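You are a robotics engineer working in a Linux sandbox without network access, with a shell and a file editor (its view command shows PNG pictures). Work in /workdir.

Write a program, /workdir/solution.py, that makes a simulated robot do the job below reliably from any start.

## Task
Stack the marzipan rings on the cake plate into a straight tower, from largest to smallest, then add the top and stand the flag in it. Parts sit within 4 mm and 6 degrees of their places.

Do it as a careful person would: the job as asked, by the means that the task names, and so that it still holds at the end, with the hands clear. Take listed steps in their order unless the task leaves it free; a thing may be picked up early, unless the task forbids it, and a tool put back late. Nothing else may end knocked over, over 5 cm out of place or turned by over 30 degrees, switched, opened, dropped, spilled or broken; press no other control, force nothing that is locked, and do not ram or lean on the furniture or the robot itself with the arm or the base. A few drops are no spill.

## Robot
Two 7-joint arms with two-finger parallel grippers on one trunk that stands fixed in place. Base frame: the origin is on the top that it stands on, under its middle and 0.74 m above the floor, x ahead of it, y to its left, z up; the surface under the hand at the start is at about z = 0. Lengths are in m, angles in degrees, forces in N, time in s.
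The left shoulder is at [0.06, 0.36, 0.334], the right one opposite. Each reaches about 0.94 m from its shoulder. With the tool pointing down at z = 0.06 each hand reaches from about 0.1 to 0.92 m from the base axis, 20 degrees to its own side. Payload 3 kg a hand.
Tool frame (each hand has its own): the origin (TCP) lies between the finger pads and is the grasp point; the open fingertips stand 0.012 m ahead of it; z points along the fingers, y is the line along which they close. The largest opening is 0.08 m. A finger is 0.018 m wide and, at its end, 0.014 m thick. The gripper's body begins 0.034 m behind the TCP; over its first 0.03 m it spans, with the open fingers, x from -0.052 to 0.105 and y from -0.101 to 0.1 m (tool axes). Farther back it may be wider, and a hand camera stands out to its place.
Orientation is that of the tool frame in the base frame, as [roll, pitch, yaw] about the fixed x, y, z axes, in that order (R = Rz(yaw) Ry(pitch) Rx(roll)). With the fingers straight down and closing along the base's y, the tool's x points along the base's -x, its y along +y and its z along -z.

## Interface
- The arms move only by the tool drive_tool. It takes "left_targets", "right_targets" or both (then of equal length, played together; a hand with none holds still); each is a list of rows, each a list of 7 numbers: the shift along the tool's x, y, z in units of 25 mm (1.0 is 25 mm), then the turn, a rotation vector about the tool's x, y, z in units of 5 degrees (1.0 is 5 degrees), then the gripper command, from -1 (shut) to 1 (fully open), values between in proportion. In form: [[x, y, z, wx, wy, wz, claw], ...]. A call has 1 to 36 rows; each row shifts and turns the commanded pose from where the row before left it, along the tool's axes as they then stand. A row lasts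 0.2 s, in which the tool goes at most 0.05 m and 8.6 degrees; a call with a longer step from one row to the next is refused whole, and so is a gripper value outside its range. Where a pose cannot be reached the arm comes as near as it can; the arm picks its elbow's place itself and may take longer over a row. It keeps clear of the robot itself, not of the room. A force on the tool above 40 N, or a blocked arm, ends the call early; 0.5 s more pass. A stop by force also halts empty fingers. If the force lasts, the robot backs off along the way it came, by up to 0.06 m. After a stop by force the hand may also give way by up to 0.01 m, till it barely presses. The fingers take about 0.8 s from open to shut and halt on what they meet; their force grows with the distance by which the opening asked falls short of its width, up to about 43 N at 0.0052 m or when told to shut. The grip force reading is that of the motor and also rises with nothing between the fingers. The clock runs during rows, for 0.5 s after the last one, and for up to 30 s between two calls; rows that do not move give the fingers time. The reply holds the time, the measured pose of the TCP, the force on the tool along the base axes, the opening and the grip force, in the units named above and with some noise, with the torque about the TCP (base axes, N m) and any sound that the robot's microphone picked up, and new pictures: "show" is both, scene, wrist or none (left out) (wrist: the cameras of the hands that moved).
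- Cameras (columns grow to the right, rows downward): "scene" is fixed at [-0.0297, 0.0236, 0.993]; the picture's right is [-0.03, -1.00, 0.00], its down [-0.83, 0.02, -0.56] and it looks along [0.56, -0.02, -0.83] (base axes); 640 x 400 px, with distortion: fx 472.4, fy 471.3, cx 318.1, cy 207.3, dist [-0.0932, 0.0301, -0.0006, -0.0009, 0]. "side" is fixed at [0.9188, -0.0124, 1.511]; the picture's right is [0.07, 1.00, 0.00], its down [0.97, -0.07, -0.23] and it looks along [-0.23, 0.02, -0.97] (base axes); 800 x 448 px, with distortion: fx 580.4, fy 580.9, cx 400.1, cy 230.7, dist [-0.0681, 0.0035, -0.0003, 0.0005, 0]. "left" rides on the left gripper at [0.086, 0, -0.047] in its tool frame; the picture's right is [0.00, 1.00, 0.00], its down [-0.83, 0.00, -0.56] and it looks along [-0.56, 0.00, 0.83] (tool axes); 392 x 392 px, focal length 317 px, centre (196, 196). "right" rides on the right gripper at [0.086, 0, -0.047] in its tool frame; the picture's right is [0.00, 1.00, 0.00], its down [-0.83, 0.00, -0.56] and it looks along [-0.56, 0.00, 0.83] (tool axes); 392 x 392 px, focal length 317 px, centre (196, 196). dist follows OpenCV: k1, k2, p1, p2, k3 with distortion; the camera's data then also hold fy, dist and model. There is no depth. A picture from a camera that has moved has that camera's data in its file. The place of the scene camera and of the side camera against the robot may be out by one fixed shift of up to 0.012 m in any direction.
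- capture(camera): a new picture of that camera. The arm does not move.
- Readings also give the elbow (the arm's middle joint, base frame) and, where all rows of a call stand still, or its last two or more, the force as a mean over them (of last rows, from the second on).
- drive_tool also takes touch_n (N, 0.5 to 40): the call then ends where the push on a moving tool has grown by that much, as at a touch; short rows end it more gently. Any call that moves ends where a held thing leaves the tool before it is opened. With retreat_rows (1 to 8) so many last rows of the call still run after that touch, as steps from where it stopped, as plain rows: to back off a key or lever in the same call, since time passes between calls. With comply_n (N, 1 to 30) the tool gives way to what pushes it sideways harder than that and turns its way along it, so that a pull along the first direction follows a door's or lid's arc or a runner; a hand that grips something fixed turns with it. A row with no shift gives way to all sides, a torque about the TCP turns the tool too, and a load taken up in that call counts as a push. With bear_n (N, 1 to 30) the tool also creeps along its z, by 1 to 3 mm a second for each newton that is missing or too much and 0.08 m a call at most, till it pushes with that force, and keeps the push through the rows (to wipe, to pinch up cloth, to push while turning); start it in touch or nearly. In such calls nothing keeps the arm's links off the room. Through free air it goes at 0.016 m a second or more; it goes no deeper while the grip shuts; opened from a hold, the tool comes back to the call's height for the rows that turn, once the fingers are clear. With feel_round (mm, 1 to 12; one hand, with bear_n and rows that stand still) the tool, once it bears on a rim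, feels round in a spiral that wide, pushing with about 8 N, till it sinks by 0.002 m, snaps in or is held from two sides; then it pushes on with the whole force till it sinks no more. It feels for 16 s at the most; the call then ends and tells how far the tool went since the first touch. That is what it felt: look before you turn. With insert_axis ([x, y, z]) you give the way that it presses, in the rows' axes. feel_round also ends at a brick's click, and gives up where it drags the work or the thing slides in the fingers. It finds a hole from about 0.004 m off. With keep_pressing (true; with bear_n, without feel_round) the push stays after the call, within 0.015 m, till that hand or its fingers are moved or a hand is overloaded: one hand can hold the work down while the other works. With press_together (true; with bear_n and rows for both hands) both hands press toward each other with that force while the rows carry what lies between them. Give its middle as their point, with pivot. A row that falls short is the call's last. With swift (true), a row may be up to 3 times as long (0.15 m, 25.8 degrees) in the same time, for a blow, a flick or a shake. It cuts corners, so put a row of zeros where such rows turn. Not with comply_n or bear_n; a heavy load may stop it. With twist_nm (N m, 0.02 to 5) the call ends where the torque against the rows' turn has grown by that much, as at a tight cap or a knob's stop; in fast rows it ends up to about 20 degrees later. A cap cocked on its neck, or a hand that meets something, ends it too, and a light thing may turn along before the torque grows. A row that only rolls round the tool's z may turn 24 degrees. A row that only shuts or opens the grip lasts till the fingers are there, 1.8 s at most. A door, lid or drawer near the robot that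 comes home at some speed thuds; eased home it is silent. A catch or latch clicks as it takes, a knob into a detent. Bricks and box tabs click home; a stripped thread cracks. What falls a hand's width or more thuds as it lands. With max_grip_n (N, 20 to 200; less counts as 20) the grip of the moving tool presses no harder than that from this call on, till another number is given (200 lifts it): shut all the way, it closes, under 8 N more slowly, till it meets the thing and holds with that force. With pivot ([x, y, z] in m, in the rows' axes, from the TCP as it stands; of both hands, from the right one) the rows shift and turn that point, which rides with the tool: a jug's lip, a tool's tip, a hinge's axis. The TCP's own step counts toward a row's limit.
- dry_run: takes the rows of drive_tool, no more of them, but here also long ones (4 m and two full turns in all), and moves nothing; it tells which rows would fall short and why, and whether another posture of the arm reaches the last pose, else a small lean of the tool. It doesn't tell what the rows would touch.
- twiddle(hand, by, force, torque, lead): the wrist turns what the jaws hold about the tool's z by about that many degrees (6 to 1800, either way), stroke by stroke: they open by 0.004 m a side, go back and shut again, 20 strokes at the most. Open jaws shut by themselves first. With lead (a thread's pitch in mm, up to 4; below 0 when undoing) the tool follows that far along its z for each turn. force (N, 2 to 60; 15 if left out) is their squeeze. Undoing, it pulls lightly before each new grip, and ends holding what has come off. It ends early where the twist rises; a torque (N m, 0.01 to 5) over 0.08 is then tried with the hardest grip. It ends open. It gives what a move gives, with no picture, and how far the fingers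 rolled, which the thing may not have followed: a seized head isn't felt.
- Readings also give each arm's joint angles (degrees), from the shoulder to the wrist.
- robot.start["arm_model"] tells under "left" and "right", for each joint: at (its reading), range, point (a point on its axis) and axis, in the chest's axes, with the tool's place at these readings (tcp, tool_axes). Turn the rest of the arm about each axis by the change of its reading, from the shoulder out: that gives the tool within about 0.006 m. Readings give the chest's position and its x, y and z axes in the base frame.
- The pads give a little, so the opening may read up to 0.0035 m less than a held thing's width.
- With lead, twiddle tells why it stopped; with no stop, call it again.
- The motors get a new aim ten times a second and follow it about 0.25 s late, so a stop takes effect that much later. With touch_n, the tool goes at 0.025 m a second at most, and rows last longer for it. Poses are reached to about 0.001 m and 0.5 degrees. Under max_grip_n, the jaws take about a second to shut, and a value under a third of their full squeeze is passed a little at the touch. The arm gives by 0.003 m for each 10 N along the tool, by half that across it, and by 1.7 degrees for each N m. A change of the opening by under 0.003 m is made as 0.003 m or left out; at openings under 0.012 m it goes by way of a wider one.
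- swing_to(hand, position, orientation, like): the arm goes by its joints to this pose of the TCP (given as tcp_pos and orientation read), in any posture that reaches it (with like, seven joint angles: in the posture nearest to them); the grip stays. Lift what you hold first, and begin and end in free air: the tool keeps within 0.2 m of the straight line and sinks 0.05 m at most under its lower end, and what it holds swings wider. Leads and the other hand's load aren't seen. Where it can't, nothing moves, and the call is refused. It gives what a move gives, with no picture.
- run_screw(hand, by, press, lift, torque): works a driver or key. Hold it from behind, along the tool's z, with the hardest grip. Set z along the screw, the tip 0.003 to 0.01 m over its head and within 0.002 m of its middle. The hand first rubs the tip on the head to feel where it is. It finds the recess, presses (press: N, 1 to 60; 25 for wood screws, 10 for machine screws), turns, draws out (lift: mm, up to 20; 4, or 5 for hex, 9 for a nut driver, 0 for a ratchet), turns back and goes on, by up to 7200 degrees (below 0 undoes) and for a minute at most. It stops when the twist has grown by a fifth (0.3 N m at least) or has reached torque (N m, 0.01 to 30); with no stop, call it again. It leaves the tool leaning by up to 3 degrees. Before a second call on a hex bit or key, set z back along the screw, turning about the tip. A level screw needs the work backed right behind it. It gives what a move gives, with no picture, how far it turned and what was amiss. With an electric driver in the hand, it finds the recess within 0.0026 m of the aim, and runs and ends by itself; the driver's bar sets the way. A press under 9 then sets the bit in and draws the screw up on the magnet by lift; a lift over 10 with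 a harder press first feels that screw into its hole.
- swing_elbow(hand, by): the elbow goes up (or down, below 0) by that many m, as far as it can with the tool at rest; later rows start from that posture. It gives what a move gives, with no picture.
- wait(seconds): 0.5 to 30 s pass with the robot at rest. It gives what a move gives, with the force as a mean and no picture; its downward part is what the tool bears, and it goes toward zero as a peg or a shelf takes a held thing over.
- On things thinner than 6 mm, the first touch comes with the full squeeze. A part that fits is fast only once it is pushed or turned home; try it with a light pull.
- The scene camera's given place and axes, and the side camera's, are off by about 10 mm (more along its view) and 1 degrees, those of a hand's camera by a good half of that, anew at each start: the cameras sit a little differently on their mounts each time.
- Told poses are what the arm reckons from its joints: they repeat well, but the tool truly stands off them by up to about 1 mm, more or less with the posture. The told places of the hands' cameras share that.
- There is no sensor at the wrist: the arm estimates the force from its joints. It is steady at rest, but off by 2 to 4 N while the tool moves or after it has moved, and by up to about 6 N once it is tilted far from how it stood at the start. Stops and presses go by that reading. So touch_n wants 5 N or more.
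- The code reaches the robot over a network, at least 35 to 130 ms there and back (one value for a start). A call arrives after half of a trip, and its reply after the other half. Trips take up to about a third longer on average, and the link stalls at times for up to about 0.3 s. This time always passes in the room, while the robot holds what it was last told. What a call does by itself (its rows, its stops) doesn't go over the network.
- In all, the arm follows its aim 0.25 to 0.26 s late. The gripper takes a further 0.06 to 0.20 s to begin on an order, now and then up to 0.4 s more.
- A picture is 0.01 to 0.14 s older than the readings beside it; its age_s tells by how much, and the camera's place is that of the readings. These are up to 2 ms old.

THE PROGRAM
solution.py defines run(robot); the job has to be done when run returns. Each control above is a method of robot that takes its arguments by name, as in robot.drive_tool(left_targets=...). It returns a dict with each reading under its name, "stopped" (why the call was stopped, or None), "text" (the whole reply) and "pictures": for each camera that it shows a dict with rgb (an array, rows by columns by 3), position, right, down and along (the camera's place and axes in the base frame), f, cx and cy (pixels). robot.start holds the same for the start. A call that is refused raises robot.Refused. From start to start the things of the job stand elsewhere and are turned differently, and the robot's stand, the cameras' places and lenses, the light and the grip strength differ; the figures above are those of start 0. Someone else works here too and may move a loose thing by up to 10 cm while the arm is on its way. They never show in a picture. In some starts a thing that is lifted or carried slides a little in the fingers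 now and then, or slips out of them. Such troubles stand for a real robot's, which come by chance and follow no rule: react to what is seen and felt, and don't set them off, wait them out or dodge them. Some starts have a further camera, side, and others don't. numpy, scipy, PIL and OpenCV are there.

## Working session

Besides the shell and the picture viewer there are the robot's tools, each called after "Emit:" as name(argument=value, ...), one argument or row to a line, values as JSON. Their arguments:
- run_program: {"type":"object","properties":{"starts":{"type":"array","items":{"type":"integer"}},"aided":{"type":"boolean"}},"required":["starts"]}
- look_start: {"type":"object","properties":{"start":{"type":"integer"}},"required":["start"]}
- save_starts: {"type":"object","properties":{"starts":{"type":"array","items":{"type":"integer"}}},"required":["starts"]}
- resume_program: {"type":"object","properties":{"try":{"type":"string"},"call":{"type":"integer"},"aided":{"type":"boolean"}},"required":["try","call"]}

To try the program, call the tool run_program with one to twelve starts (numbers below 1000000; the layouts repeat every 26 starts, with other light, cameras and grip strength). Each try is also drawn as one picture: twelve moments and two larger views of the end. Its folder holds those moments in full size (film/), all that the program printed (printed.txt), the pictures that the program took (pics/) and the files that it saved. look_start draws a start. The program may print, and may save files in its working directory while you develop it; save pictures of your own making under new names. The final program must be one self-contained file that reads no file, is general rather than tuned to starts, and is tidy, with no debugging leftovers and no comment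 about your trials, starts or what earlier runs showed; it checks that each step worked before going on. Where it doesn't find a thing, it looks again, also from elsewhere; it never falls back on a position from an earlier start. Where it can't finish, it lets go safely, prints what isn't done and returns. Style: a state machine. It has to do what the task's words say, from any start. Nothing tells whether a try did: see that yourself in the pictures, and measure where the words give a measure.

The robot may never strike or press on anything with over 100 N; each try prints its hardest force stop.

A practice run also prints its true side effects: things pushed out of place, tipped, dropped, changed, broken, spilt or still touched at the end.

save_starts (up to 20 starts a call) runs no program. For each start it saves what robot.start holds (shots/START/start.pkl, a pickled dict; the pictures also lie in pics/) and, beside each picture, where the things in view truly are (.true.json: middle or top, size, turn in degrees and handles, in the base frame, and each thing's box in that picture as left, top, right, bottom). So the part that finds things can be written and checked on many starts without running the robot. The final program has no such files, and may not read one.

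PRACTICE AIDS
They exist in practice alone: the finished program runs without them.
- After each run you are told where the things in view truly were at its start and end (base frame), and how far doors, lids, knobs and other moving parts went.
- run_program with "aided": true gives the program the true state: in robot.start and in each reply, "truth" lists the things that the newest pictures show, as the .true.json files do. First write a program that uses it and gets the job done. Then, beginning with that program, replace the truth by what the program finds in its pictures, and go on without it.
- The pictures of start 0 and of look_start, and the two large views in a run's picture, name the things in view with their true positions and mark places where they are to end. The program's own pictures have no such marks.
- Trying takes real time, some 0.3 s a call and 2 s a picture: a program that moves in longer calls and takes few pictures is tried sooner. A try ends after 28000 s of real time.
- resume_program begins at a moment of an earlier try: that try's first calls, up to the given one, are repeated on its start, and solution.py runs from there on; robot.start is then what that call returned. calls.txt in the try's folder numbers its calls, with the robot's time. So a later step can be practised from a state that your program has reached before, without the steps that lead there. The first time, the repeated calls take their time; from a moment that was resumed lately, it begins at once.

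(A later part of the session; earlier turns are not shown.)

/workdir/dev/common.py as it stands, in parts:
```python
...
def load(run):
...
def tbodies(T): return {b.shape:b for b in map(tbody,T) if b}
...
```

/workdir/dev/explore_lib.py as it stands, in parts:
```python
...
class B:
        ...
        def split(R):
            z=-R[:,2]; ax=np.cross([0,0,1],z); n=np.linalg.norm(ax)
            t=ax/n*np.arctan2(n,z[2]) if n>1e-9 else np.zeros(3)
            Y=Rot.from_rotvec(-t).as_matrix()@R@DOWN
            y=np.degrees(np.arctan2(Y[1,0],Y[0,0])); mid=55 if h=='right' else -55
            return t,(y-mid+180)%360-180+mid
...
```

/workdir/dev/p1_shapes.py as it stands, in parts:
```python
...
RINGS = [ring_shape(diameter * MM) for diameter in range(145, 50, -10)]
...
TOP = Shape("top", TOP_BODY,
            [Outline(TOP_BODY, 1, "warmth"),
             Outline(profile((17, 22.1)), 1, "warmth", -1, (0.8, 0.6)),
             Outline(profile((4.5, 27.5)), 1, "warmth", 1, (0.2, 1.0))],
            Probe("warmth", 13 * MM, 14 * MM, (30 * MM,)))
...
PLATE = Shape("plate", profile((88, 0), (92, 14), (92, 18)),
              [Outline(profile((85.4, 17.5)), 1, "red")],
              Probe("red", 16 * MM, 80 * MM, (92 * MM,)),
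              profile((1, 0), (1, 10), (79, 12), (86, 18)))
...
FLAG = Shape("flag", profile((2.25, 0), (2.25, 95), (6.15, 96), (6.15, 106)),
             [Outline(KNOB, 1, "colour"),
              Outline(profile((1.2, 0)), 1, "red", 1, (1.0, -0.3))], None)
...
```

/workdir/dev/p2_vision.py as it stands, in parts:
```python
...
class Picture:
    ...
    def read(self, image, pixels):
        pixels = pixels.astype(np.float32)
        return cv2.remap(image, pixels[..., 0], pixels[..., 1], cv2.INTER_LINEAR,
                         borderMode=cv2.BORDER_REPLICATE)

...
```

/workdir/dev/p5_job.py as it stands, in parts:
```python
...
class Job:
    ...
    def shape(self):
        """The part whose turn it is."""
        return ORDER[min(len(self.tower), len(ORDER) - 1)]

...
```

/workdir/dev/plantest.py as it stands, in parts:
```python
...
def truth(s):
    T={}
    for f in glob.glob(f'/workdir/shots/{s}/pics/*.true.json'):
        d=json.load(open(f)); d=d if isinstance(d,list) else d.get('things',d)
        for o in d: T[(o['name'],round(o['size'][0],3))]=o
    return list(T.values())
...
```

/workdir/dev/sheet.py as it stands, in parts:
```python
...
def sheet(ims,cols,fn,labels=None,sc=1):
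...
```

```bash
cd /workdir; cat > /tmp/b.py <<'EOF'
exec(open('/workdir/dev/plantest.py').read().split('worst=[]')[0])
for s in range(26):
    TT=truth(s); T=tbodies(TT); bo=[o for o in TT if 'board' in o['name']][0]
    pl=T[PLATE].pos
    def rel(sh): return np.round((T[sh].pos-pl)[:2]*1000).astype(int)
    print(s,'plate',np.round(pl[:2],3),'flag',rel(FLAG),'top',rel(TOP),'55',rel(RINGS[9]),'65',rel(RINGS[8]),'75',rel(RINGS[7]),'85',rel(RINGS[6]))
EOF
python3 /tmp/b.py; ls shots/12/pics
```

```text
0 plate [ 0.47 -0.01] flag [170  50] top [192 -63] 55 [210 156] 65 [ 194 -155] 75 [121 229] 85 [  52 -165]
1 plate [ 0.52 -0.01] flag [169  53] top [224 -38] 55 [145 147] 65 [ 210 -137] 75 [102 267] 85 [ 102 -204]
2 plate [ 0.48 -0.02] flag [171  50] top [112 128] 55 [200 172] 65 [ 169 -126] 75 [ 97 250] 85 [ 121 -224]
3 plate [0.47 0.07] flag [170  51] top [170   2] 55 [105 142] 65 [ 206 -207] 75 [121 230] 85 [ 100 -205]
4 plate [0.52 0.01] flag [170  52] top [209 -85] 55 [189 -10] 65 [ 222 -216] 75 [171 230] 85 [  86 -188]
5 plate [ 0.47 -0.04] flag [170  49] top [  62 -128] 55 [225 227] 65 [ 206 -137] 75 [ 84 236] 85 [  97 -207]
6 plate [ 0.48 -0.03] flag [170  52] top [154 -10] 55 [155 136] 65 [ 211 -181] 75 [189 261] 85 [ 100 -204]
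7 plate [0.47 0.04] flag [170  52] top [ 213 -201] 55 [155 135] 65 [ 171 -125] 75 [182 266] 85 [ 101 -205]
8 plate [ 0.47 -0.01] flag [180  60] top [194 -42] 55 [123 157] 65 [ 224 -123] 75 [127 238] 85 [ 114 -197]
9 plate [ 0.47 -0.  ] flag [170  53] top [208 -28] 55 [211 220] 65 [ 171 -124] 75 [112 253] 85 [ 102 -204]
10 plate [ 0.47 -0.07] flag [170  51] top [231  72] 55 [155 135] 65 [ 210 -129] 75 [120 230] 85 [ 100 -205]
11 plate [0.48 0.11] flag [168   4] top [203 207] 55 [214 -67] 65 [ 211 -256] 75 [ 99 182] 85 [  91 -250]
12 plate [0.62 0.02] flag [171  49] top [188 -49] 55 [108 445] 65 [ 169 -127] 75 [123 228] 85 [ 172 -233]
13 plate [0.52 0.01] flag [170  51] top [164  -4] 55 [200 177] 65 [ 205 -200] 75 [103 262] 85 [ 100 -205]
14 plate [ 0.52 -0.07] flag [168  57] top [224 164] 55 [200 268] 65 [ 213 -218] 75 [ 82 280] 85 [ 107 -201]
15 plate [0.53 0.06] flag [171  50] top [177 -42] 55 [221 233] 65 [ 170 -126] 75 [122 229] 85 [ 153 -249]
16 plate [0.47 0.06] flag [170  51] top [ 225 -109] 55 [155 135] 65 [ 199 -194] 75 [191 228] 85 [ 100 -205]
17 plate [ 0.52 -0.  ] flag [171  46] top [128 128] 55 [188 248] 65 [ 166 -130] 75 [ 89 222] 85 [  94 -208]
18 plate [ 0.47 -0.01] flag [169  53] top [171  -2] 55 [219 139] 65 [ 206 -170] 75 [200 252] 85 [  89 -261]
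19 plate [0.47 0.01] flag [171  46] top [196 -73] 55 [193 353] 65 [ 206 -247] 75 [208 231] 85 [  94 -208]
20 plate [0.47 0.06] flag [170  54] top [230 -27] 55 [221 252] 65 [ 104 -195] 75 [ 79 184] 85 [ 208 -255]
21 plate [0.48 0.  ] flag [171  49] top [184 -13] 55 [180 -88] 65 [ 202 -197] 75 [129 272] 85 [  98 -206]
22 plate [ 0.47 -0.06] flag [171  45] top [224 -50] 55 [159 130] 65 [ 212 -134] 75 [127 226] 85 [  60 -177]
23 plate [0.46 0.04] flag [171  49] top [164  -1] 55 [101 211] 65 [ 191 -141] 75 [195 243] 85 [  97 -206]
24 plate [0.47 0.01] flag [170  50] top [147 -13] 55 [213 194] 65 [ 200 -101] 75 [118 197] 85 [ 124 -255]
25 plate [ 0.47 -0.05] flag [169  54] top [113 147] 55 [210 170] 65 [ 172 -122] 75 [116 232] 85 [ 160 -232]
000_left.json
000_left.png
000_left.true.json
000_right.json
000_right.png
000_right.true.json
000_scene.json
000_scene.png
000_scene.true.json
000_side.json
000_side.png
000_side.true.json
```

View /workdir/start0/pics/000_scene.png

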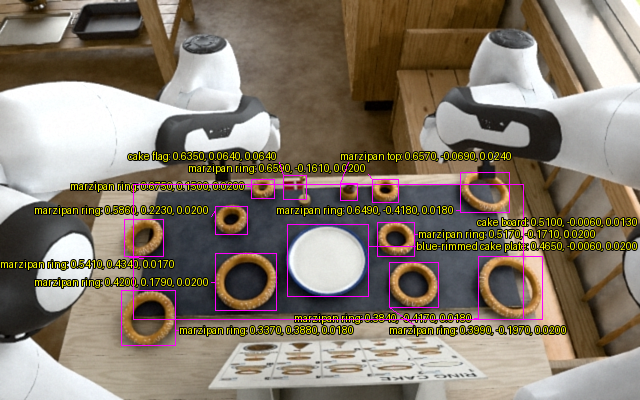

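```bash
cd /workdir; ls runs runs/005_start9 runs/005_start9/film; ls runs/005_start9/pics | head -20; cat dev/explore_lib.py | head -60; cat dev/sheet.py
```

```text
runs:
003_start0
004_start0
005_start9
006_start9

runs/005_start9:
calls.txt
film
film.png
log.pkl
pics
printed.txt
solution.py

runs/005_start9/film:
00_0s.png
01_25s.png
02_44s.png
03_69s.png
04_94s.png
05_115s.png
06_146s.png
07_174s.png
08_221s.png
09_274s.png
10_323s.png
11_393s.png
000_left.json
000_left.png
000_right.json
000_right.png
000_scene.json
000_scene.png
000_side.json
000_side.png
004_left.json
004_left.png
005_left.json
005_left.png
007_left.json
007_left.png
008_left.json
008_left.png
010_left.json
010_left.png
013_right.json
013_right.png
import numpy as np, pickle
from scipy.spatial.transform import Rotation as Rot
DOWN=np.diag([-1.,1,-1])
def Rz(d): return Rot.from_euler('z',d,degrees=True).as_matrix()
def Ry(d): return Rot.from_euler('y',d,degrees=True).as_matrix()
def Rx(d): return Rot.from_euler('x',d,degrees=True).as_matrix()
CAM=np.array([0.086,0,-0.047]); AL=np.array([-0.5628,0,0.8266])
class B:
    def __init__(s,robot):
        s.r=robot; s.last=robot.start; s.claw={'left':1.,'right':1.}; s.log=[]; s.truth=robot.start.get('truth')
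    def pose(s,h):
        return np.array(s.last[h+'_tcp_pos']),Rot.from_euler('xyz',s.last[h+'_orientation'],degrees=True).as_matrix()
    def note(s,tag,rep):
        s.last={**s.last,**rep}
        s.log.append((tag,rep))
        if rep.get('truth'): s.truth=rep['truth']
    def go(s,h,p,R=None,claw=None,step=0.04,show='none',tag='',still=1,**kw):
        p0,R0=s.pose(h); p=np.array(p,float)
        if R is None: R=R0
        if claw is not None: s.claw[h]=claw
        def split(R):
            z=-R[:,2]; ax=np.cross([0,0,1],z); n=np.linalg.norm(ax)
            t=ax/n*np.arctan2(n,z[2]) if n>1e-9 else np.zeros(3)
            Y=Rot.from_rotvec(-t).as_matrix()@R@DOWN
            y=np.degrees(np.arctan2(Y[1,0],Y[0,0])); mid=55 if h=='right' else -55
            return t,(y-mid+180)%360-180+mid
        t0,y0=split(R0); t1,y1=split(R)
        n=int(max(1,np.ceil(np.linalg.norm(p-p0)/step),np.ceil((np.degrees(np.linalg.norm(t1-t0))+abs(y1-y0))/8)))
        Rs=[Rot.from_rotvec(t0+(t1-t0)*i/n).as_matrix()@Rz(y0+(y1-y0)*i/n)@DOWN for i in range(n+1)]
        rows=[]
        for i in range(n):
            rows.append([*(Rs[i].T@(p-p0)/n/0.025),*(np.degrees(Rot.from_matrix(Rs[i].T@Rs[i+1]).as_rotvec())/5),s.claw[h]])
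        rows+=[[0]*6+[s.claw[h]]]*still
        rows=[[float(v) for v in r] for r in rows]
        rep=s.r.drive_tool(**{h+'_targets':rows},show=show,**kw)
        s.note(tag,rep)
        p1,R1=s.pose(h)
        print(tag,h,'t',rep['time_s'],'err',np.round((p1-p)*1000,1),np.round(np.degrees(Rot.from_matrix(R.T@R1).as_rotvec()),2),'F',rep[h+'_contact_force'],'gap',rep[h+'_finger_gap'],rep[h+'_grasp_force'],rep['stopped'],'q',rep[h+'_joint angles'])
        return rep
    def view(s,h,target,dist,yaw,pitch=0,roll=0,tag='view'):
        R=Rz(yaw)@DOWN@Ry(pitch)@Rx(roll)
        c=np.array(target)-R@AL*dist
        return s.go(h,c-R@CAM,R,show='wrist',tag=tag)
    def cap(s,c,tag=''):
        rep=s.r.capture(camera=c); s.note(tag,rep); return rep
    def save(s):
        pickle.dump((s.r.start,s.log),open('log.pkl','wb'))
import sys,glob,cv2,numpy as np,os
def sheet(ims,cols,fn,labels=None,sc=1):
    out=[]
    for i,im in enumerate(ims):
        im=cv2.resize(im,None,fx=sc,fy=sc,interpolation=cv2.INTER_AREA if sc<1 else cv2.INTER_CUBIC)
        if labels: cv2.putText(im,str(labels[i]),(4,16),0,0.5,(0,255,255),1)
        out.append(im)
    H=max(i.shape[0] for i in out);W=max(i.shape[1] for i in out)
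    out=[cv2.copyMakeBorder(i,0,H-i.shape[0],0,W-i.shape[1],0) for i in out]
    while len(out)%cols: out.append(out[0]*0)
    cv2.imwrite(fn,np.vstack([np.hstack(out[r:r+cols]) for r in range(0,len(out),cols)]))
if __name__=='__main__':
    fn,cols,sc=sys.argv[1],int(sys.argv[2]),float(sys.argv[3]); fs=sys.argv[4:]
    sheet([cv2.imread(f) for f in fs],cols,fn,[os.path.basename(f)[:-4] for f in fs],sc)
```

View /workdir/runs/005_start9/film.png

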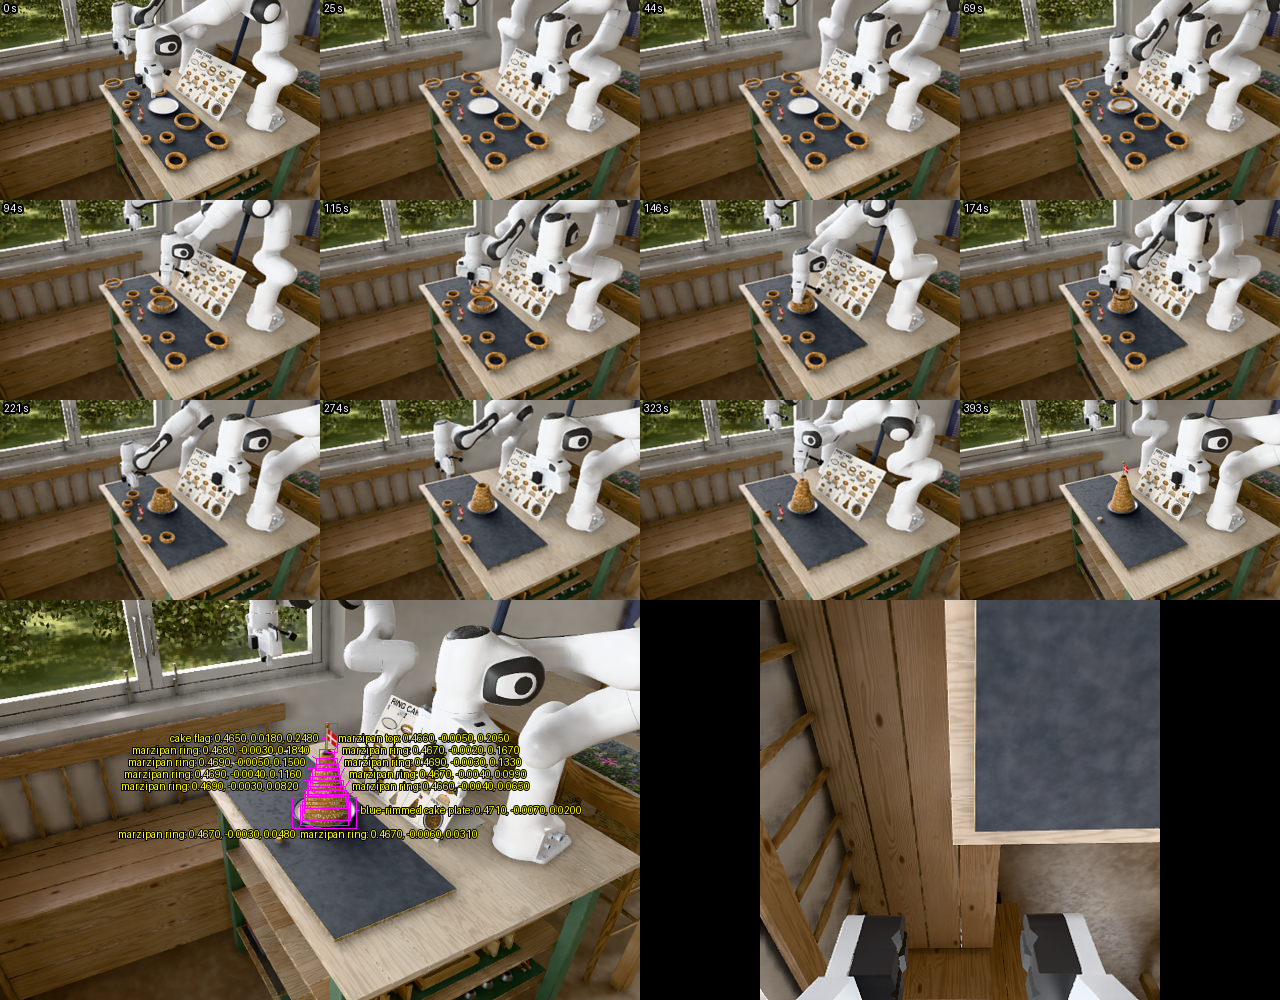

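```bash
cd /workdir; python3 -c "
import cv2,glob,sys
sys.path.insert(0,'dev')
from sheet import sheet
fs=sorted(glob.glob('runs/005_start9/film/*.png'))
print(cv2.imread(fs[0]).shape)
ims=[]
for f in [fs[i] for i in (0,1,3,4,5,6,7,8,10)]:
    im=cv2.imread(f); H,W=im.shape[:2]
    ims.append(im[int(.1*H):int(.68*H),int(.33*W):int(.75*W)])
sheet(ims,3,'v/hand.png',None,1.6)
"
```

```text
(400, 640, 3)
```

View /workdir/v/hand.png

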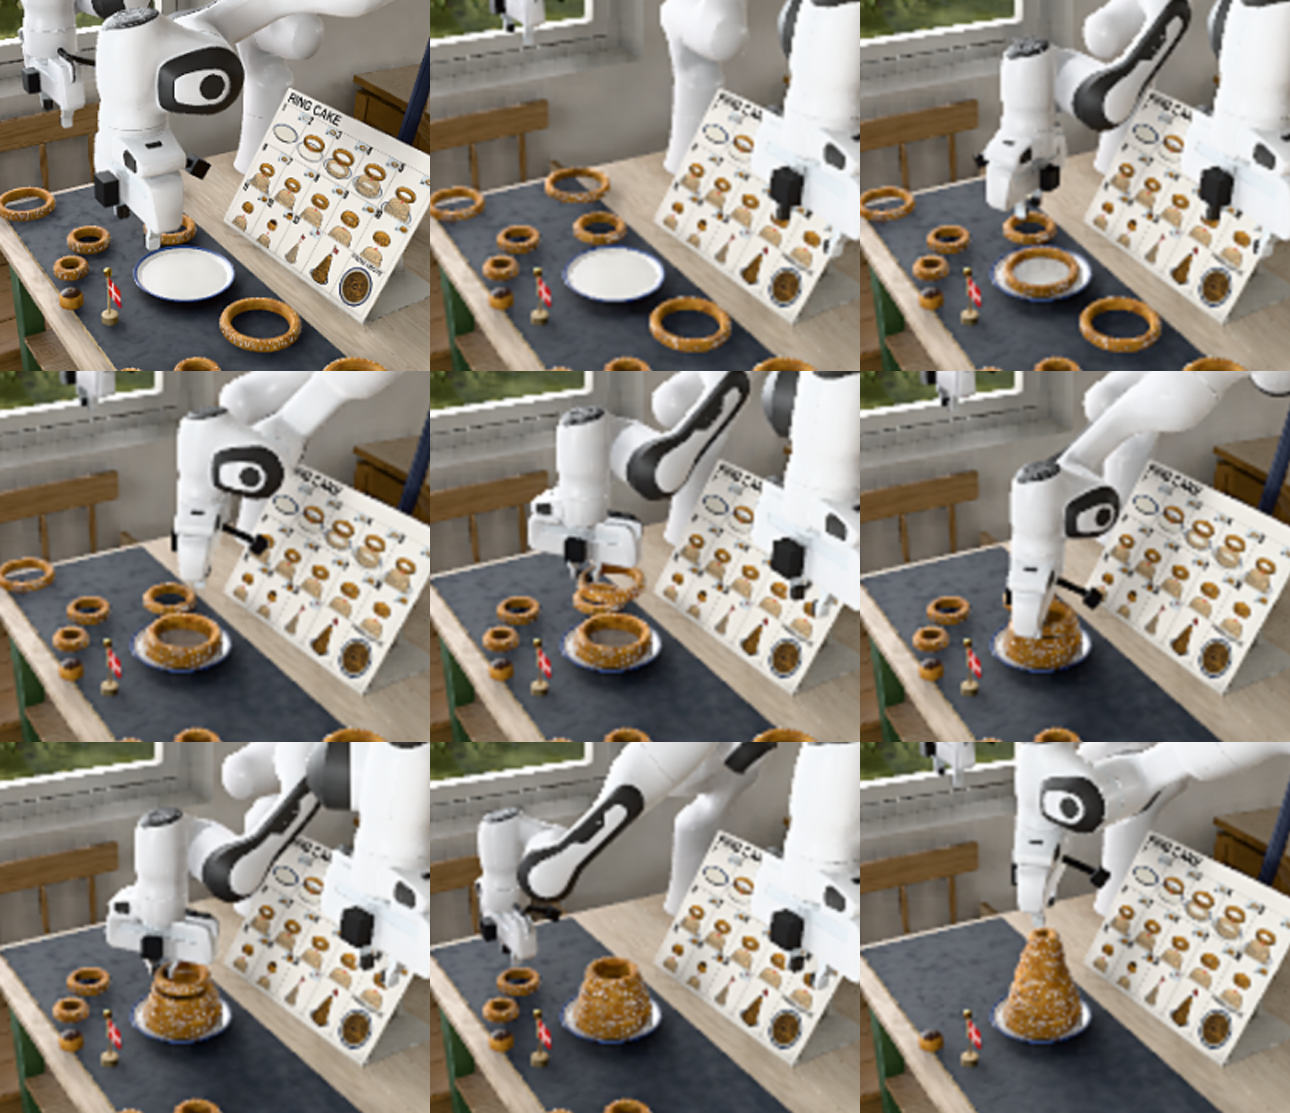

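```bash
cd /workdir; python3 -c "
import pickle
s=pickle.load(open('shots/21/start.pkl','rb'))
m=s['arm_model']['left']
for k,v in m.items(): print(k,v)
"; grep -n "115\|r3\b" runs/005_start9/printed.txt | head -20; sed -n 30,75p runs/005_start9/printed.txt | cut -c1-220
cat > /tmp/b.py <<'EOF'
exec(open('/workdir/dev/plantest.py').read().split('worst=[]')[0])
for s in range(26):
    TT=truth(s); T=tbodies(TT); lf=[o for o in TT if 'leaf' in o['name']]
    st=pickle.load(open(f'/workdir/shots/{s}/start.pkl','rb'))
    print(s,np.round(np.add(st['chest position'],st['arm_model']['left']['point'][1]),2),[np.round(T[r].pos[:2],2).tolist() for r in RINGS[:6]],lf and (lf[0]['centre'],lf[0]['yaw']))
EOF
python3 /tmp/b.py
```

```text
at [13.06, 8.91, 4.67, 109.02, -0.94, 62.14, 17.99]
range [[-164.0, 164.0], [-99.0, 99.0], [-164.0, 164.0], [6.0, 174.0], [-164.0, 164.0], [-33.0, 179.0], [-209.0, 119.0]]
point [[0.06, 0.36, 0.0], [0.06, 0.36, 0.0], [0.1077, 0.3489, 0.3122], [0.1853, 0.324, 0.2995], [0.545, 0.208, 0.1927], [0.545, 0.208, 0.1927], [0.6287, 0.1809, 0.0857]]
axis [[0.0, 0.0, -1.0], [0.226, 0.9741, 0.0], [-0.1509, 0.035, -0.9879], [0.3035, 0.9527, -0.0126], [-0.8403, 0.2739, 0.4679], [0.3109, 0.9505, 0.0019], [-0.0001, -0.002, 1.0]]
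slides [False, False, False, False, False, False, False]
tcp [0.6287, 0.1811, -0.0143]
tool_axes [[-1.0, 0.0022, -0.0001], [0.0022, 1.0, 0.002], [0.0001, 0.002, -1.0]]
24:near0 right t 60.4 err [-0.6 -0.4  0.3] [ 0.1  0.1 -0.2] F [-0.6, 3.0, 1.0] gap 0.0156 20.8 None q [-80.1, -61.4, 115.7, 121.3, 74.8, 55.0, -50.0]
56:lift2 right t 110.5 err [-0.4  0.1 -0.1] [ 0.1 -0.  -0.2] F [0.2, 2.1, -0.1] gap 0.0164 21.6 None q [-131.6, -56.3, 119.1, 115.1, 65.5, 52.9, -49.6]
58:over2 right t 115.0 err [ 0.6 -0.2  1. ] [-0.3 -0.2  0.2] F [0.3, 1.9, -2.1] gap 0.0164 21.2 None q [-74.4, -42.2, 107.0, 124.8, 52.7, 54.3, -39.1]
76:over3 left t 144.1 err [-1.2  0.2  1.7] [ 0.2 -0.3 -0.1] F [-2.5, -0.1, -1.9] gap 0.0162 21.1 None q [-74.4, -35.0, 108.5, 125.2, 44.4, 51.5, -33.2]
78:near3 left t 145.7 err [-0.1  0.5 -0.1] [-0.   0.1  0. ] F [-1.7, 1.1, -1.5] gap 0.0162 20.7 None q [-84.3, -42.5, 121.4, 123.9, 54.0, 45.4, -38.8]
82: left t 150.3 err [-0.5  0.3  0.4] [-0.   0.1  0. ] F [-1.0, 0.7, -3.2] gap 0.0302 0.0 None q [-79.7, -38.8, 115.1, 124.6, 49.1, 48.7, -36.0]
90:at right t 165.2 err [ 0.2 -0.2  0.2] [ 0.  -0.1  0.2] F [0.5, 2.5, 1.7] gap 0.0384 0.0 None q [-74.8, -52.1, 115.5, 149.3, 88.3, 45.4, -34.3]
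91:shut right t 167.3 err [ 0.2 -0.2  0.1] [ 0.  -0.1  0.3] F [0.6, 2.5, 1.8] gap 0.0166 21.1 None q [-74.8, -52.1, 115.5, 149.3, 88.4, 45.4, -34.3]
160:look8 right t 275.3 err [ 1.1 -0.4 -0.1] [-0.1  0.  -0.3] F [-0.9, 2.5, 1.8] gap 0.0794 0.1 None q [-97.1, -43.5, 115.2, 115.3, 49.7, 54.9, -8.5]
201: right t 344.4 err [-1.2 -0.4 -0.6] [ 0.1 -0.1  0. ] F [-0.9, 1.4, 0.9] gap 0.0372 18.9 None q [-115.7, -38.8, 131.9, 85.1, 29.9, 69.4, -68.0]
204:near10 right t 348.0 err [-0.4 -0.7 -0.3] [ 0.1 -0.2  0. ] F [0.6, 1.0, 1.4] gap 0.0372 18.7 None q [-75.0, -17.6, 115.1, 127.2, 21.8, 47.0, -14.1]
checkb0 right t 69.1 err [-0.8  0.9  0.5] [-0.3 -0.1 -0.1] F [-0.7, 3.0, 2.0] gap 0.0296 0.1 None q [-71.5, -41.0, 107.4, 126.2, 51.6, 53.1, -116.5]
placed [ 0.467 -0.006  0.031] 0 [ 0.471 -0.007  0.02 ]
 right t 73.2 err [-1.  -0.3  0.9] [ 0.1 -0.4 -0.1] F [-0.6, 3.3, 2.2] gap 0.0296 0.0 None q [-80.6, -52.7, 55.0, 140.2, 41.7, 79.6, -48.6]
 left t 75.8 err [-0.4 -1.1 -0.4] [-0.1 -0.   0.1] F [-2.3, 2.2, -0.6] gap 0.038 0.1 None q [6.1, -7.9, 21.2, 155.3, 5.2, 32.3, 22.6]
look1 left t 77.0 err [ 0.3  0.6 -0.4] [-0.1 -0.   0.1] F [-1.5, -0.4, -1.5] gap 0.038 0.1 None q [8.4, -10.9, 22.2, 161.5, 8.4, 28.9, 22.8]
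above1 left t 78.4 err [ 0.   0.2 -0.4] [ 0.1 -0.1 -0.3] F [-1.0, 1.6, -0.7] gap 0.038 0.0 None q [1.5, 10.1, 14.0, 158.6, -11.6, 11.8, 27.0]
at left t 79.6 err [-0.1  0.1  0.8] [-0.   0.1  0.2] F [-1.7, 0.2, -1.1] gap 0.038 0.1 None q [7.7, 18.5, 6.0, 156.3, -19.3, 5.7, 32.4]
shut left t 81.7 err [-0.1 -0.1  0.5] [0.  0.  0.2] F [-1.6, -0.1, 1.7] gap 0.0166 21.0 None q [7.9, 18.6, 5.8, 156.3, -19.4, 5.6, 32.5]
lift1 left t 82.9 err [-0.3  0.1 -0.6] [-0.1  0.  -0.3] F [1.4, 1.4, -2.2] gap 0.0166 21.3 None q [1.3, 10.1, 14.1, 158.5, -12.3, 12.0, 27.6]
 left t 84.3 err [-0.5  0.  -0.5] [0.2 0.  0.1] F [-2.1, 1.2, -2.6] gap 0.0164 20.7 None q [-0.5, -8.0, 20.0, 159.8, 6.3, 27.8, 13.6]
over1 left t 86.3 err [1.  0.1 0.2] [-0.1  0.1 -0.1] F [-2.1, -0.1, 0.1] gap 0.0164 21.0 None q [9.2, 17.4, 26.1, 127.5, -12.6, 37.5, 4.5]
held off [0.001 0.    0.   ] 0
near1 left t 87.9 err [-0.3 -0.4  0.5] [-0.1  0.1 -0.2] F [-1.8, -0.3, -1.0] gap 0.0164 21.1 None q [13.9, 28.7, 20.1, 126.6, -20.8, 27.9, 10.5]
touch left t 89.8 err [ 0.8 -0.5  6.8] [ 0.3 -0.1  0.3] F [-0.3, 0.7, 0.2] gap 0.0164 20.8 stopped in row 6 (left hand): the force on the tool changed by as much as was asked; the commanded pose now lies on the row's lin
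touch z 0.0537
open left t 91.5 err [-0.4  0.2 -0.2] [-0.3  0.  -0.2] F [-0.4, 1.4, 0.6] gap 0.0304 0.0 None q [14.7, 30.0, 19.0, 126.2, -21.8, 26.8, 11.2]
 left t 92.9 err [-0.4  0.9 -1.1] [ 0.2 -0.2 -0.2] F [0.6, 0.6, -1.5] gap 0.0304 0.2 None q [11.4, 23.3, 23.1, 127.8, -16.8, 31.5, 7.4]
check1 left t 94.3 err [0.2 0.  0.3] [-0.2  0.1  0.3] F [-2.3, 1.1, -1.1] gap 0.0304 0.2 None q [11.7, 9.4, 29.9, 134.2, -7.9, 38.0, 7.2]
checkb1 left t 97.1 err [ 0.4 -0.1  0. ] [-0.  -0.   0.2] F [-1.6, -0.6, -2.2] gap 0.0304 0.0 None q [1.5, 14.9, 36.8, 128.7, -13.9, 40.1, -72.0]
placed [ 0.466 -0.003  0.048] 0 [ 0.471 -0.007  0.02 ]
 left t 101.2 err [-1.8  0.4 -0.5] [ 0.1  0.2 -0.2] F [-0.9, 1.7, 0.9] gap 0.0304 0.0 None q [-32.7, -28.3, 17.8, 143.1, 9.2, 64.6, -20.7]
 right t 103.4 err [-0.7  0.  -0.2] [ 0.1  0.3 -0.2] F [0.0, 2.1, 2.2] gap 0.0376 0.0 None q [-117.6, -48.4, 106.1, 118.0, 55.5, 60.5, -40.1]
look2 right t 104.6 err [0.8 0.3 0.5] [-0.1 -0.5  0.3] F [1.1, 2.9, 2.0] gap 0.0376 0.0 None q [-112.6, -46.3, 104.6, 126.0, 57.6, 56.1, -42.5]
above2 right t 106.0 err [-0.2 -0.  -1. ] [ 0.   0.2 -0.2] F [0.3, 3.3, 0.8] gap 0.0376 0.1 None q [-131.9, -56.2, 119.4, 114.9, 65.2, 53.0, -49.5]
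at right t 107.2 err [-0.2 -0.3  0.5] [-0.   0.1  0.3] F [0.2, 3.4, 4.7] gap 0.0376 0.1 None q [-134.6, -59.7, 123.4, 113.1, 68.9, 50.7, -50.5]
shut right t 109.2 err [0.3 0.3 0.1] [ 0.   0.1 -0.2] F [0.5, 2.8, 4.0] gap 0.0164 21.0 None q [-134.6, -59.8, 123.4, 113.1, 68.9, 50.6, -50.9]
lift2 right t 110.5 err [-0.4  0.1 -0.1] [ 0.1 -0.  -0.2] F [0.2, 2.1, -0.1] gap 0.0164 21.6 None q [-131.6, -56.3, 119.1, 115.1, 65.5, 52.9, -49.6]
 right t 112.0 err [-0.6 -0.2 -0.4] [ 0.1 -0.1  0.2] F [1.0, 2.7, -1.2] gap 0.0164 21.1 None q [-125.4, -50.0, 109.3, 116.8, 57.5, 58.8, -45.7]
over2 right t 115.0 err [ 0.6 -0.2  1. ] [-0.3 -0.2  0.2] F [0.3, 1.9, -2.1] gap 0.0164 21.2 None q [-74.4, -42.2, 107.0, 124.8, 52.7, 54.3, -39.1]
held off [0.002 0.    0.   ] 1
near2 right t 116.6 err [ 0.6 -0.4 -0.5] [ 0.3 -0.1  0.1] F [0.3, 1.8, 0.7] gap 0.0164 21.2 None q [-82.3, -48.4, 119.1, 123.8, 61.8, 47.5, -43.6]
touch right t 118.4 err [ 0.6 -0.1  7.8] [-0.1  0.1 -0.3] F [1.3, 2.9, 4.2] gap 0.0164 21.4 stopped in row 6 (right hand): the force on the tool changed by as much as was asked; the commanded pose now lies on the row's l
touch z 0.0705
open right t 120.0 err [-0.1  0.  -0.9] [-0.   0.1  0.2] F [0.8, 3.1, 2.6] gap 0.0304 0.0 None q [-83.4, -49.1, 120.3, 123.4, 62.7, 47.4, -44.2]
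 right t 121.4 err [-0.1  0.1  0.5] [-0.1  0.1  0.2] F [1.3, 1.3, 0.7] gap 0.0304 0.1 None q [-78.3, -44.8, 113.1, 124.8, 56.7, 50.9, -41.0]
check2 right t 122.8 err [-0.9 -0.  -0.3] [ 0.1 -0.1 -0.3] F [-0.2, 1.8, 2.2] gap 0.0304 0.0 None q [-58.0, -38.0, 97.5, 131.6, 48.7, 54.2, -32.4]
checkb2 right t 125.7 err [ 0.8 -0.2  0.2] [-0.1 -0.1 -0.2] F [-0.4, 2.0, 2.8] gap 0.0304 0.1 None q [-75.7, -24.9, 112.3, 127.6, 32.2, 47.3, -104.8]
placed [ 0.466 -0.004  0.065] 0 [ 0.471 -0.007  0.02 ]
 right t 129.7 err [-2.9  0.2  0. ] [-0.1 -0.5  0.3] F [-1.0, 4.5, 2.6] gap 0.0304 0.0 None q [-70.3, -43.7, 48.9, 141.7, 33.3, 73.1, -41.1]
 left t 131.7 err [ 0.1  0.3 -0.3] [ 0.   0.2 -0.1] F [-1.2, -0.2, 0.9] gap 0.0382 0.1 None q [-23.3, -24.8, 24.1, 170.4, 17.8, 34.0, -16.1]
look3 left t 133.2 err [-0.1 -0.4  0.6] [ 0.3 -0.2 -0.1] F [-1.8, 0.4, -0.4] gap 0.0382 0.0 None q [-49.5, -45.0, 62.1, 173.7, 57.4, 48.2, -42.2]
above3 left t 134.9 err [-0.2  0.9 -0.2] [-0.3  0.1  0.1] F [-0.7, 1.1, -2.1] gap 0.0382 0.1 None q [-116.2, -14.3, 118.2, 164.6, 55.3, 14.9, -51.7]
at left t 136.1 err [ 0.1 -0.1 -0.8] [-0.  -0.   0.2] F [-1.6, -1.0, 0.2] gap 0.0382 0.1 None q [-133.2, -24.2, 138.9, 158.2, 79.3, 15.8, -70.7]
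shut left t 138.2 err [ 0.1 -0.3  0.2] [-0.  -0.   0.1] F [-1.3, 0.5, -0.1] gap 0.0162 21.0 None q [-132.9, -23.9, 138.6, 158.4, 78.8, 15.8, -70.2]
lift3 left t 139.4 err [ 0.1 -0.1  0.4] [-0.1  0.  -0.4] F [-1.3, 0.3, -1.8] gap 0.0162 20.8 None q [-116.8, -13.4, 118.6, 164.9, 53.9, 14.4, -50.2]
 left t 141.1 err [-0.1  0.  -0.6] [-0.1 -0.1  0.1] F [-1.2, 0.9, -3.2] gap 0.0162 20.8 None q [-64.6, -32.4, 63.9, 166.9, 48.8, 39.6, -46.2]
0 [0.06 0.36 0.33] [[0.38, -0.42], [0.42, 0.18], [0.65, -0.42], [0.34, 0.39], [0.4, -0.2], [0.54, 0.43]] []
1 [0.06 0.36 0.33] [[0.48, -0.44], [0.47, 0.18], [0.67, -0.33], [0.37, 0.35], [0.49, -0.19], [0.64, 0.38]] ([0.246, -0.084, 0.133], 86.0)
2 [0.06 0.36 0.33] [[0.39, -0.4], [0.44, 0.16], [0.64, -0.45], [0.49, 0.42], [0.43, -0.23], [0.65, 0.36]] ([0.228, -0.038, 0.133], 87.0)
3 [0.06 0.36 0.33] [[0.47, -0.34], [0.43, 0.26], [0.64, -0.3], [0.37, 0.42], [0.42, -0.11], [0.6, 0.49]] ([0.186, -0.002, 0.133], 97.0)
4 [0.06 0.36 0.33] [[0.48, -0.42], [0.49, 0.21], [0.69, -0.42], [0.42, 0.41], [0.46, -0.22], [0.59, 0.36]] ([0.245, 0.055, 0.133], 95.0)
5 [0.06 0.36 0.33] [[0.38, -0.42], [0.43, 0.14], [0.61, -0.41], [0.33, 0.32], [0.41, -0.22], [0.64, 0.37]] []
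6 [0.06 0.36 0.33] [[0.41, -0.38], [0.43, 0.17], [0.64, -0.4], [0.37, 0.35], [0.42, -0.21], [0.61, 0.4]] []
7 [0.06 0.36 0.33] [[0.45, -0.35], [0.42, 0.22], [0.66, -0.38], [0.4, 0.45], [0.42, -0.15], [0.58, 0.47]] ([0.203, 0.004, 0.133], 96.0)
8 [0.06 0.36 0.33] [[0.38, -0.41], [0.46, 0.21], [0.64, -0.42], [0.44, 0.38], [0.43, -0.19], [0.64, 0.34]] ([0.186, -0.028, 0.133], 92.0)
9 [0.06 0.36 0.33] [[0.36, -0.37], [0.42, 0.18], [0.63, -0.41], [0.37, 0.38], [0.41, -0.17], [0.62, 0.4]] []
10 [0.06 0.36 0.33] [[0.37, -0.46], [0.42, 0.12], [0.62, -0.43], [0.37, 0.28], [0.41, -0.25], [0.6, 0.33]] ([0.193, -0.048, 0.133], 94.0)
11 [0.06 0.36 0.33] [[0.39, -0.36], [0.43, 0.34], [0.59, -0.34], [0.39, 0.5], [0.45, -0.13], [0.66, 0.46]] []
12 [0.06 0.36 0.33] [[0.52, -0.34], [0.58, 0.2], [0.76, -0.39], [0.58, 0.41], [0.66, -0.18], [0.83, 0.42]] ([0.333, 0.067, 0.133], 79.0)
13 [0.06 0.36 0.33] [[0.48, -0.34], [0.48, 0.19], [0.69, -0.34], [0.4, 0.36], [0.46, -0.18], [0.6, 0.42]] ([0.245, -0.052, 0.133], 100.0)
14 [0.06 0.36 0.33] [[0.46, -0.4], [0.47, 0.12], [0.7, -0.43], [0.4, 0.33], [0.48, -0.25], [0.67, 0.35]] ([0.248, -0.012, 0.133], 95.0)
15 [0.06 0.36 0.33] [[0.4, -0.3], [0.48, 0.25], [0.64, -0.36], [0.46, 0.45], [0.49, -0.11], [0.62, 0.4]] ([0.265, 0.156, 0.133], 90.0)
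16 [0.06 0.36 0.33] [[0.42, -0.34], [0.44, 0.27], [0.63, -0.38], [0.39, 0.49], [0.4, -0.14], [0.6, 0.49]] ([0.22, 0.055, 0.133], 90.0)
17 [0.06 0.36 0.33] [[0.4, -0.36], [0.48, 0.18], [0.63, -0.41], [0.47, 0.42], [0.47, -0.2], [0.63, 0.36]] ([0.229, 0.053, 0.133], 81.0)
18 [0.06 0.36 0.33] [[0.4, -0.36], [0.43, 0.17], [0.59, -0.44], [0.46, 0.41], [0.42, -0.19], [0.62, 0.43]] []
19 [0.06 0.36 0.33] [[0.34, -0.34], [0.43, 0.2], [0.57, -0.4], [0.37, 0.41], [0.41, -0.16], [0.56, 0.39]] []
20 [0.06 0.36 0.33] [[0.39, -0.28], [0.42, 0.24], [0.62, -0.36], [0.35, 0.41], [0.42, -0.12], [0.54, 0.38]] ([0.2, 0.028, 0.133], 92.0)
21 [0.06 0.36 0.33] [[0.39, -0.35], [0.44, 0.19], [0.61, -0.37], [0.34, 0.36], [0.42, -0.18], [0.54, 0.4]] []
22 [0.06 0.36 0.33] [[0.42, -0.45], [0.44, 0.12], [0.64, -0.46], [0.43, 0.36], [0.41, -0.24], [0.63, 0.34]] []
23 [0.06 0.36 0.33] [[0.39, -0.33], [0.43, 0.27], [0.64, -0.3], [0.46, 0.47], [0.41, -0.14], [0.65, 0.4]] ([0.183, 0.003, 0.133], 85.0)
24 [0.06 0.36 0.33] [[0.44, -0.4], [0.43, 0.2], [0.63, -0.4], [0.33, 0.39], [0.45, -0.16], [0.59, 0.45]] []
25 [0.06 0.36 0.33] [[0.37, -0.41], [0.42, 0.13], [0.59, -0.43], [0.43, 0.35], [0.44, -0.24], [0.58, 0.35]] ([0.189, 0.02, 0.133], 96.0)
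```

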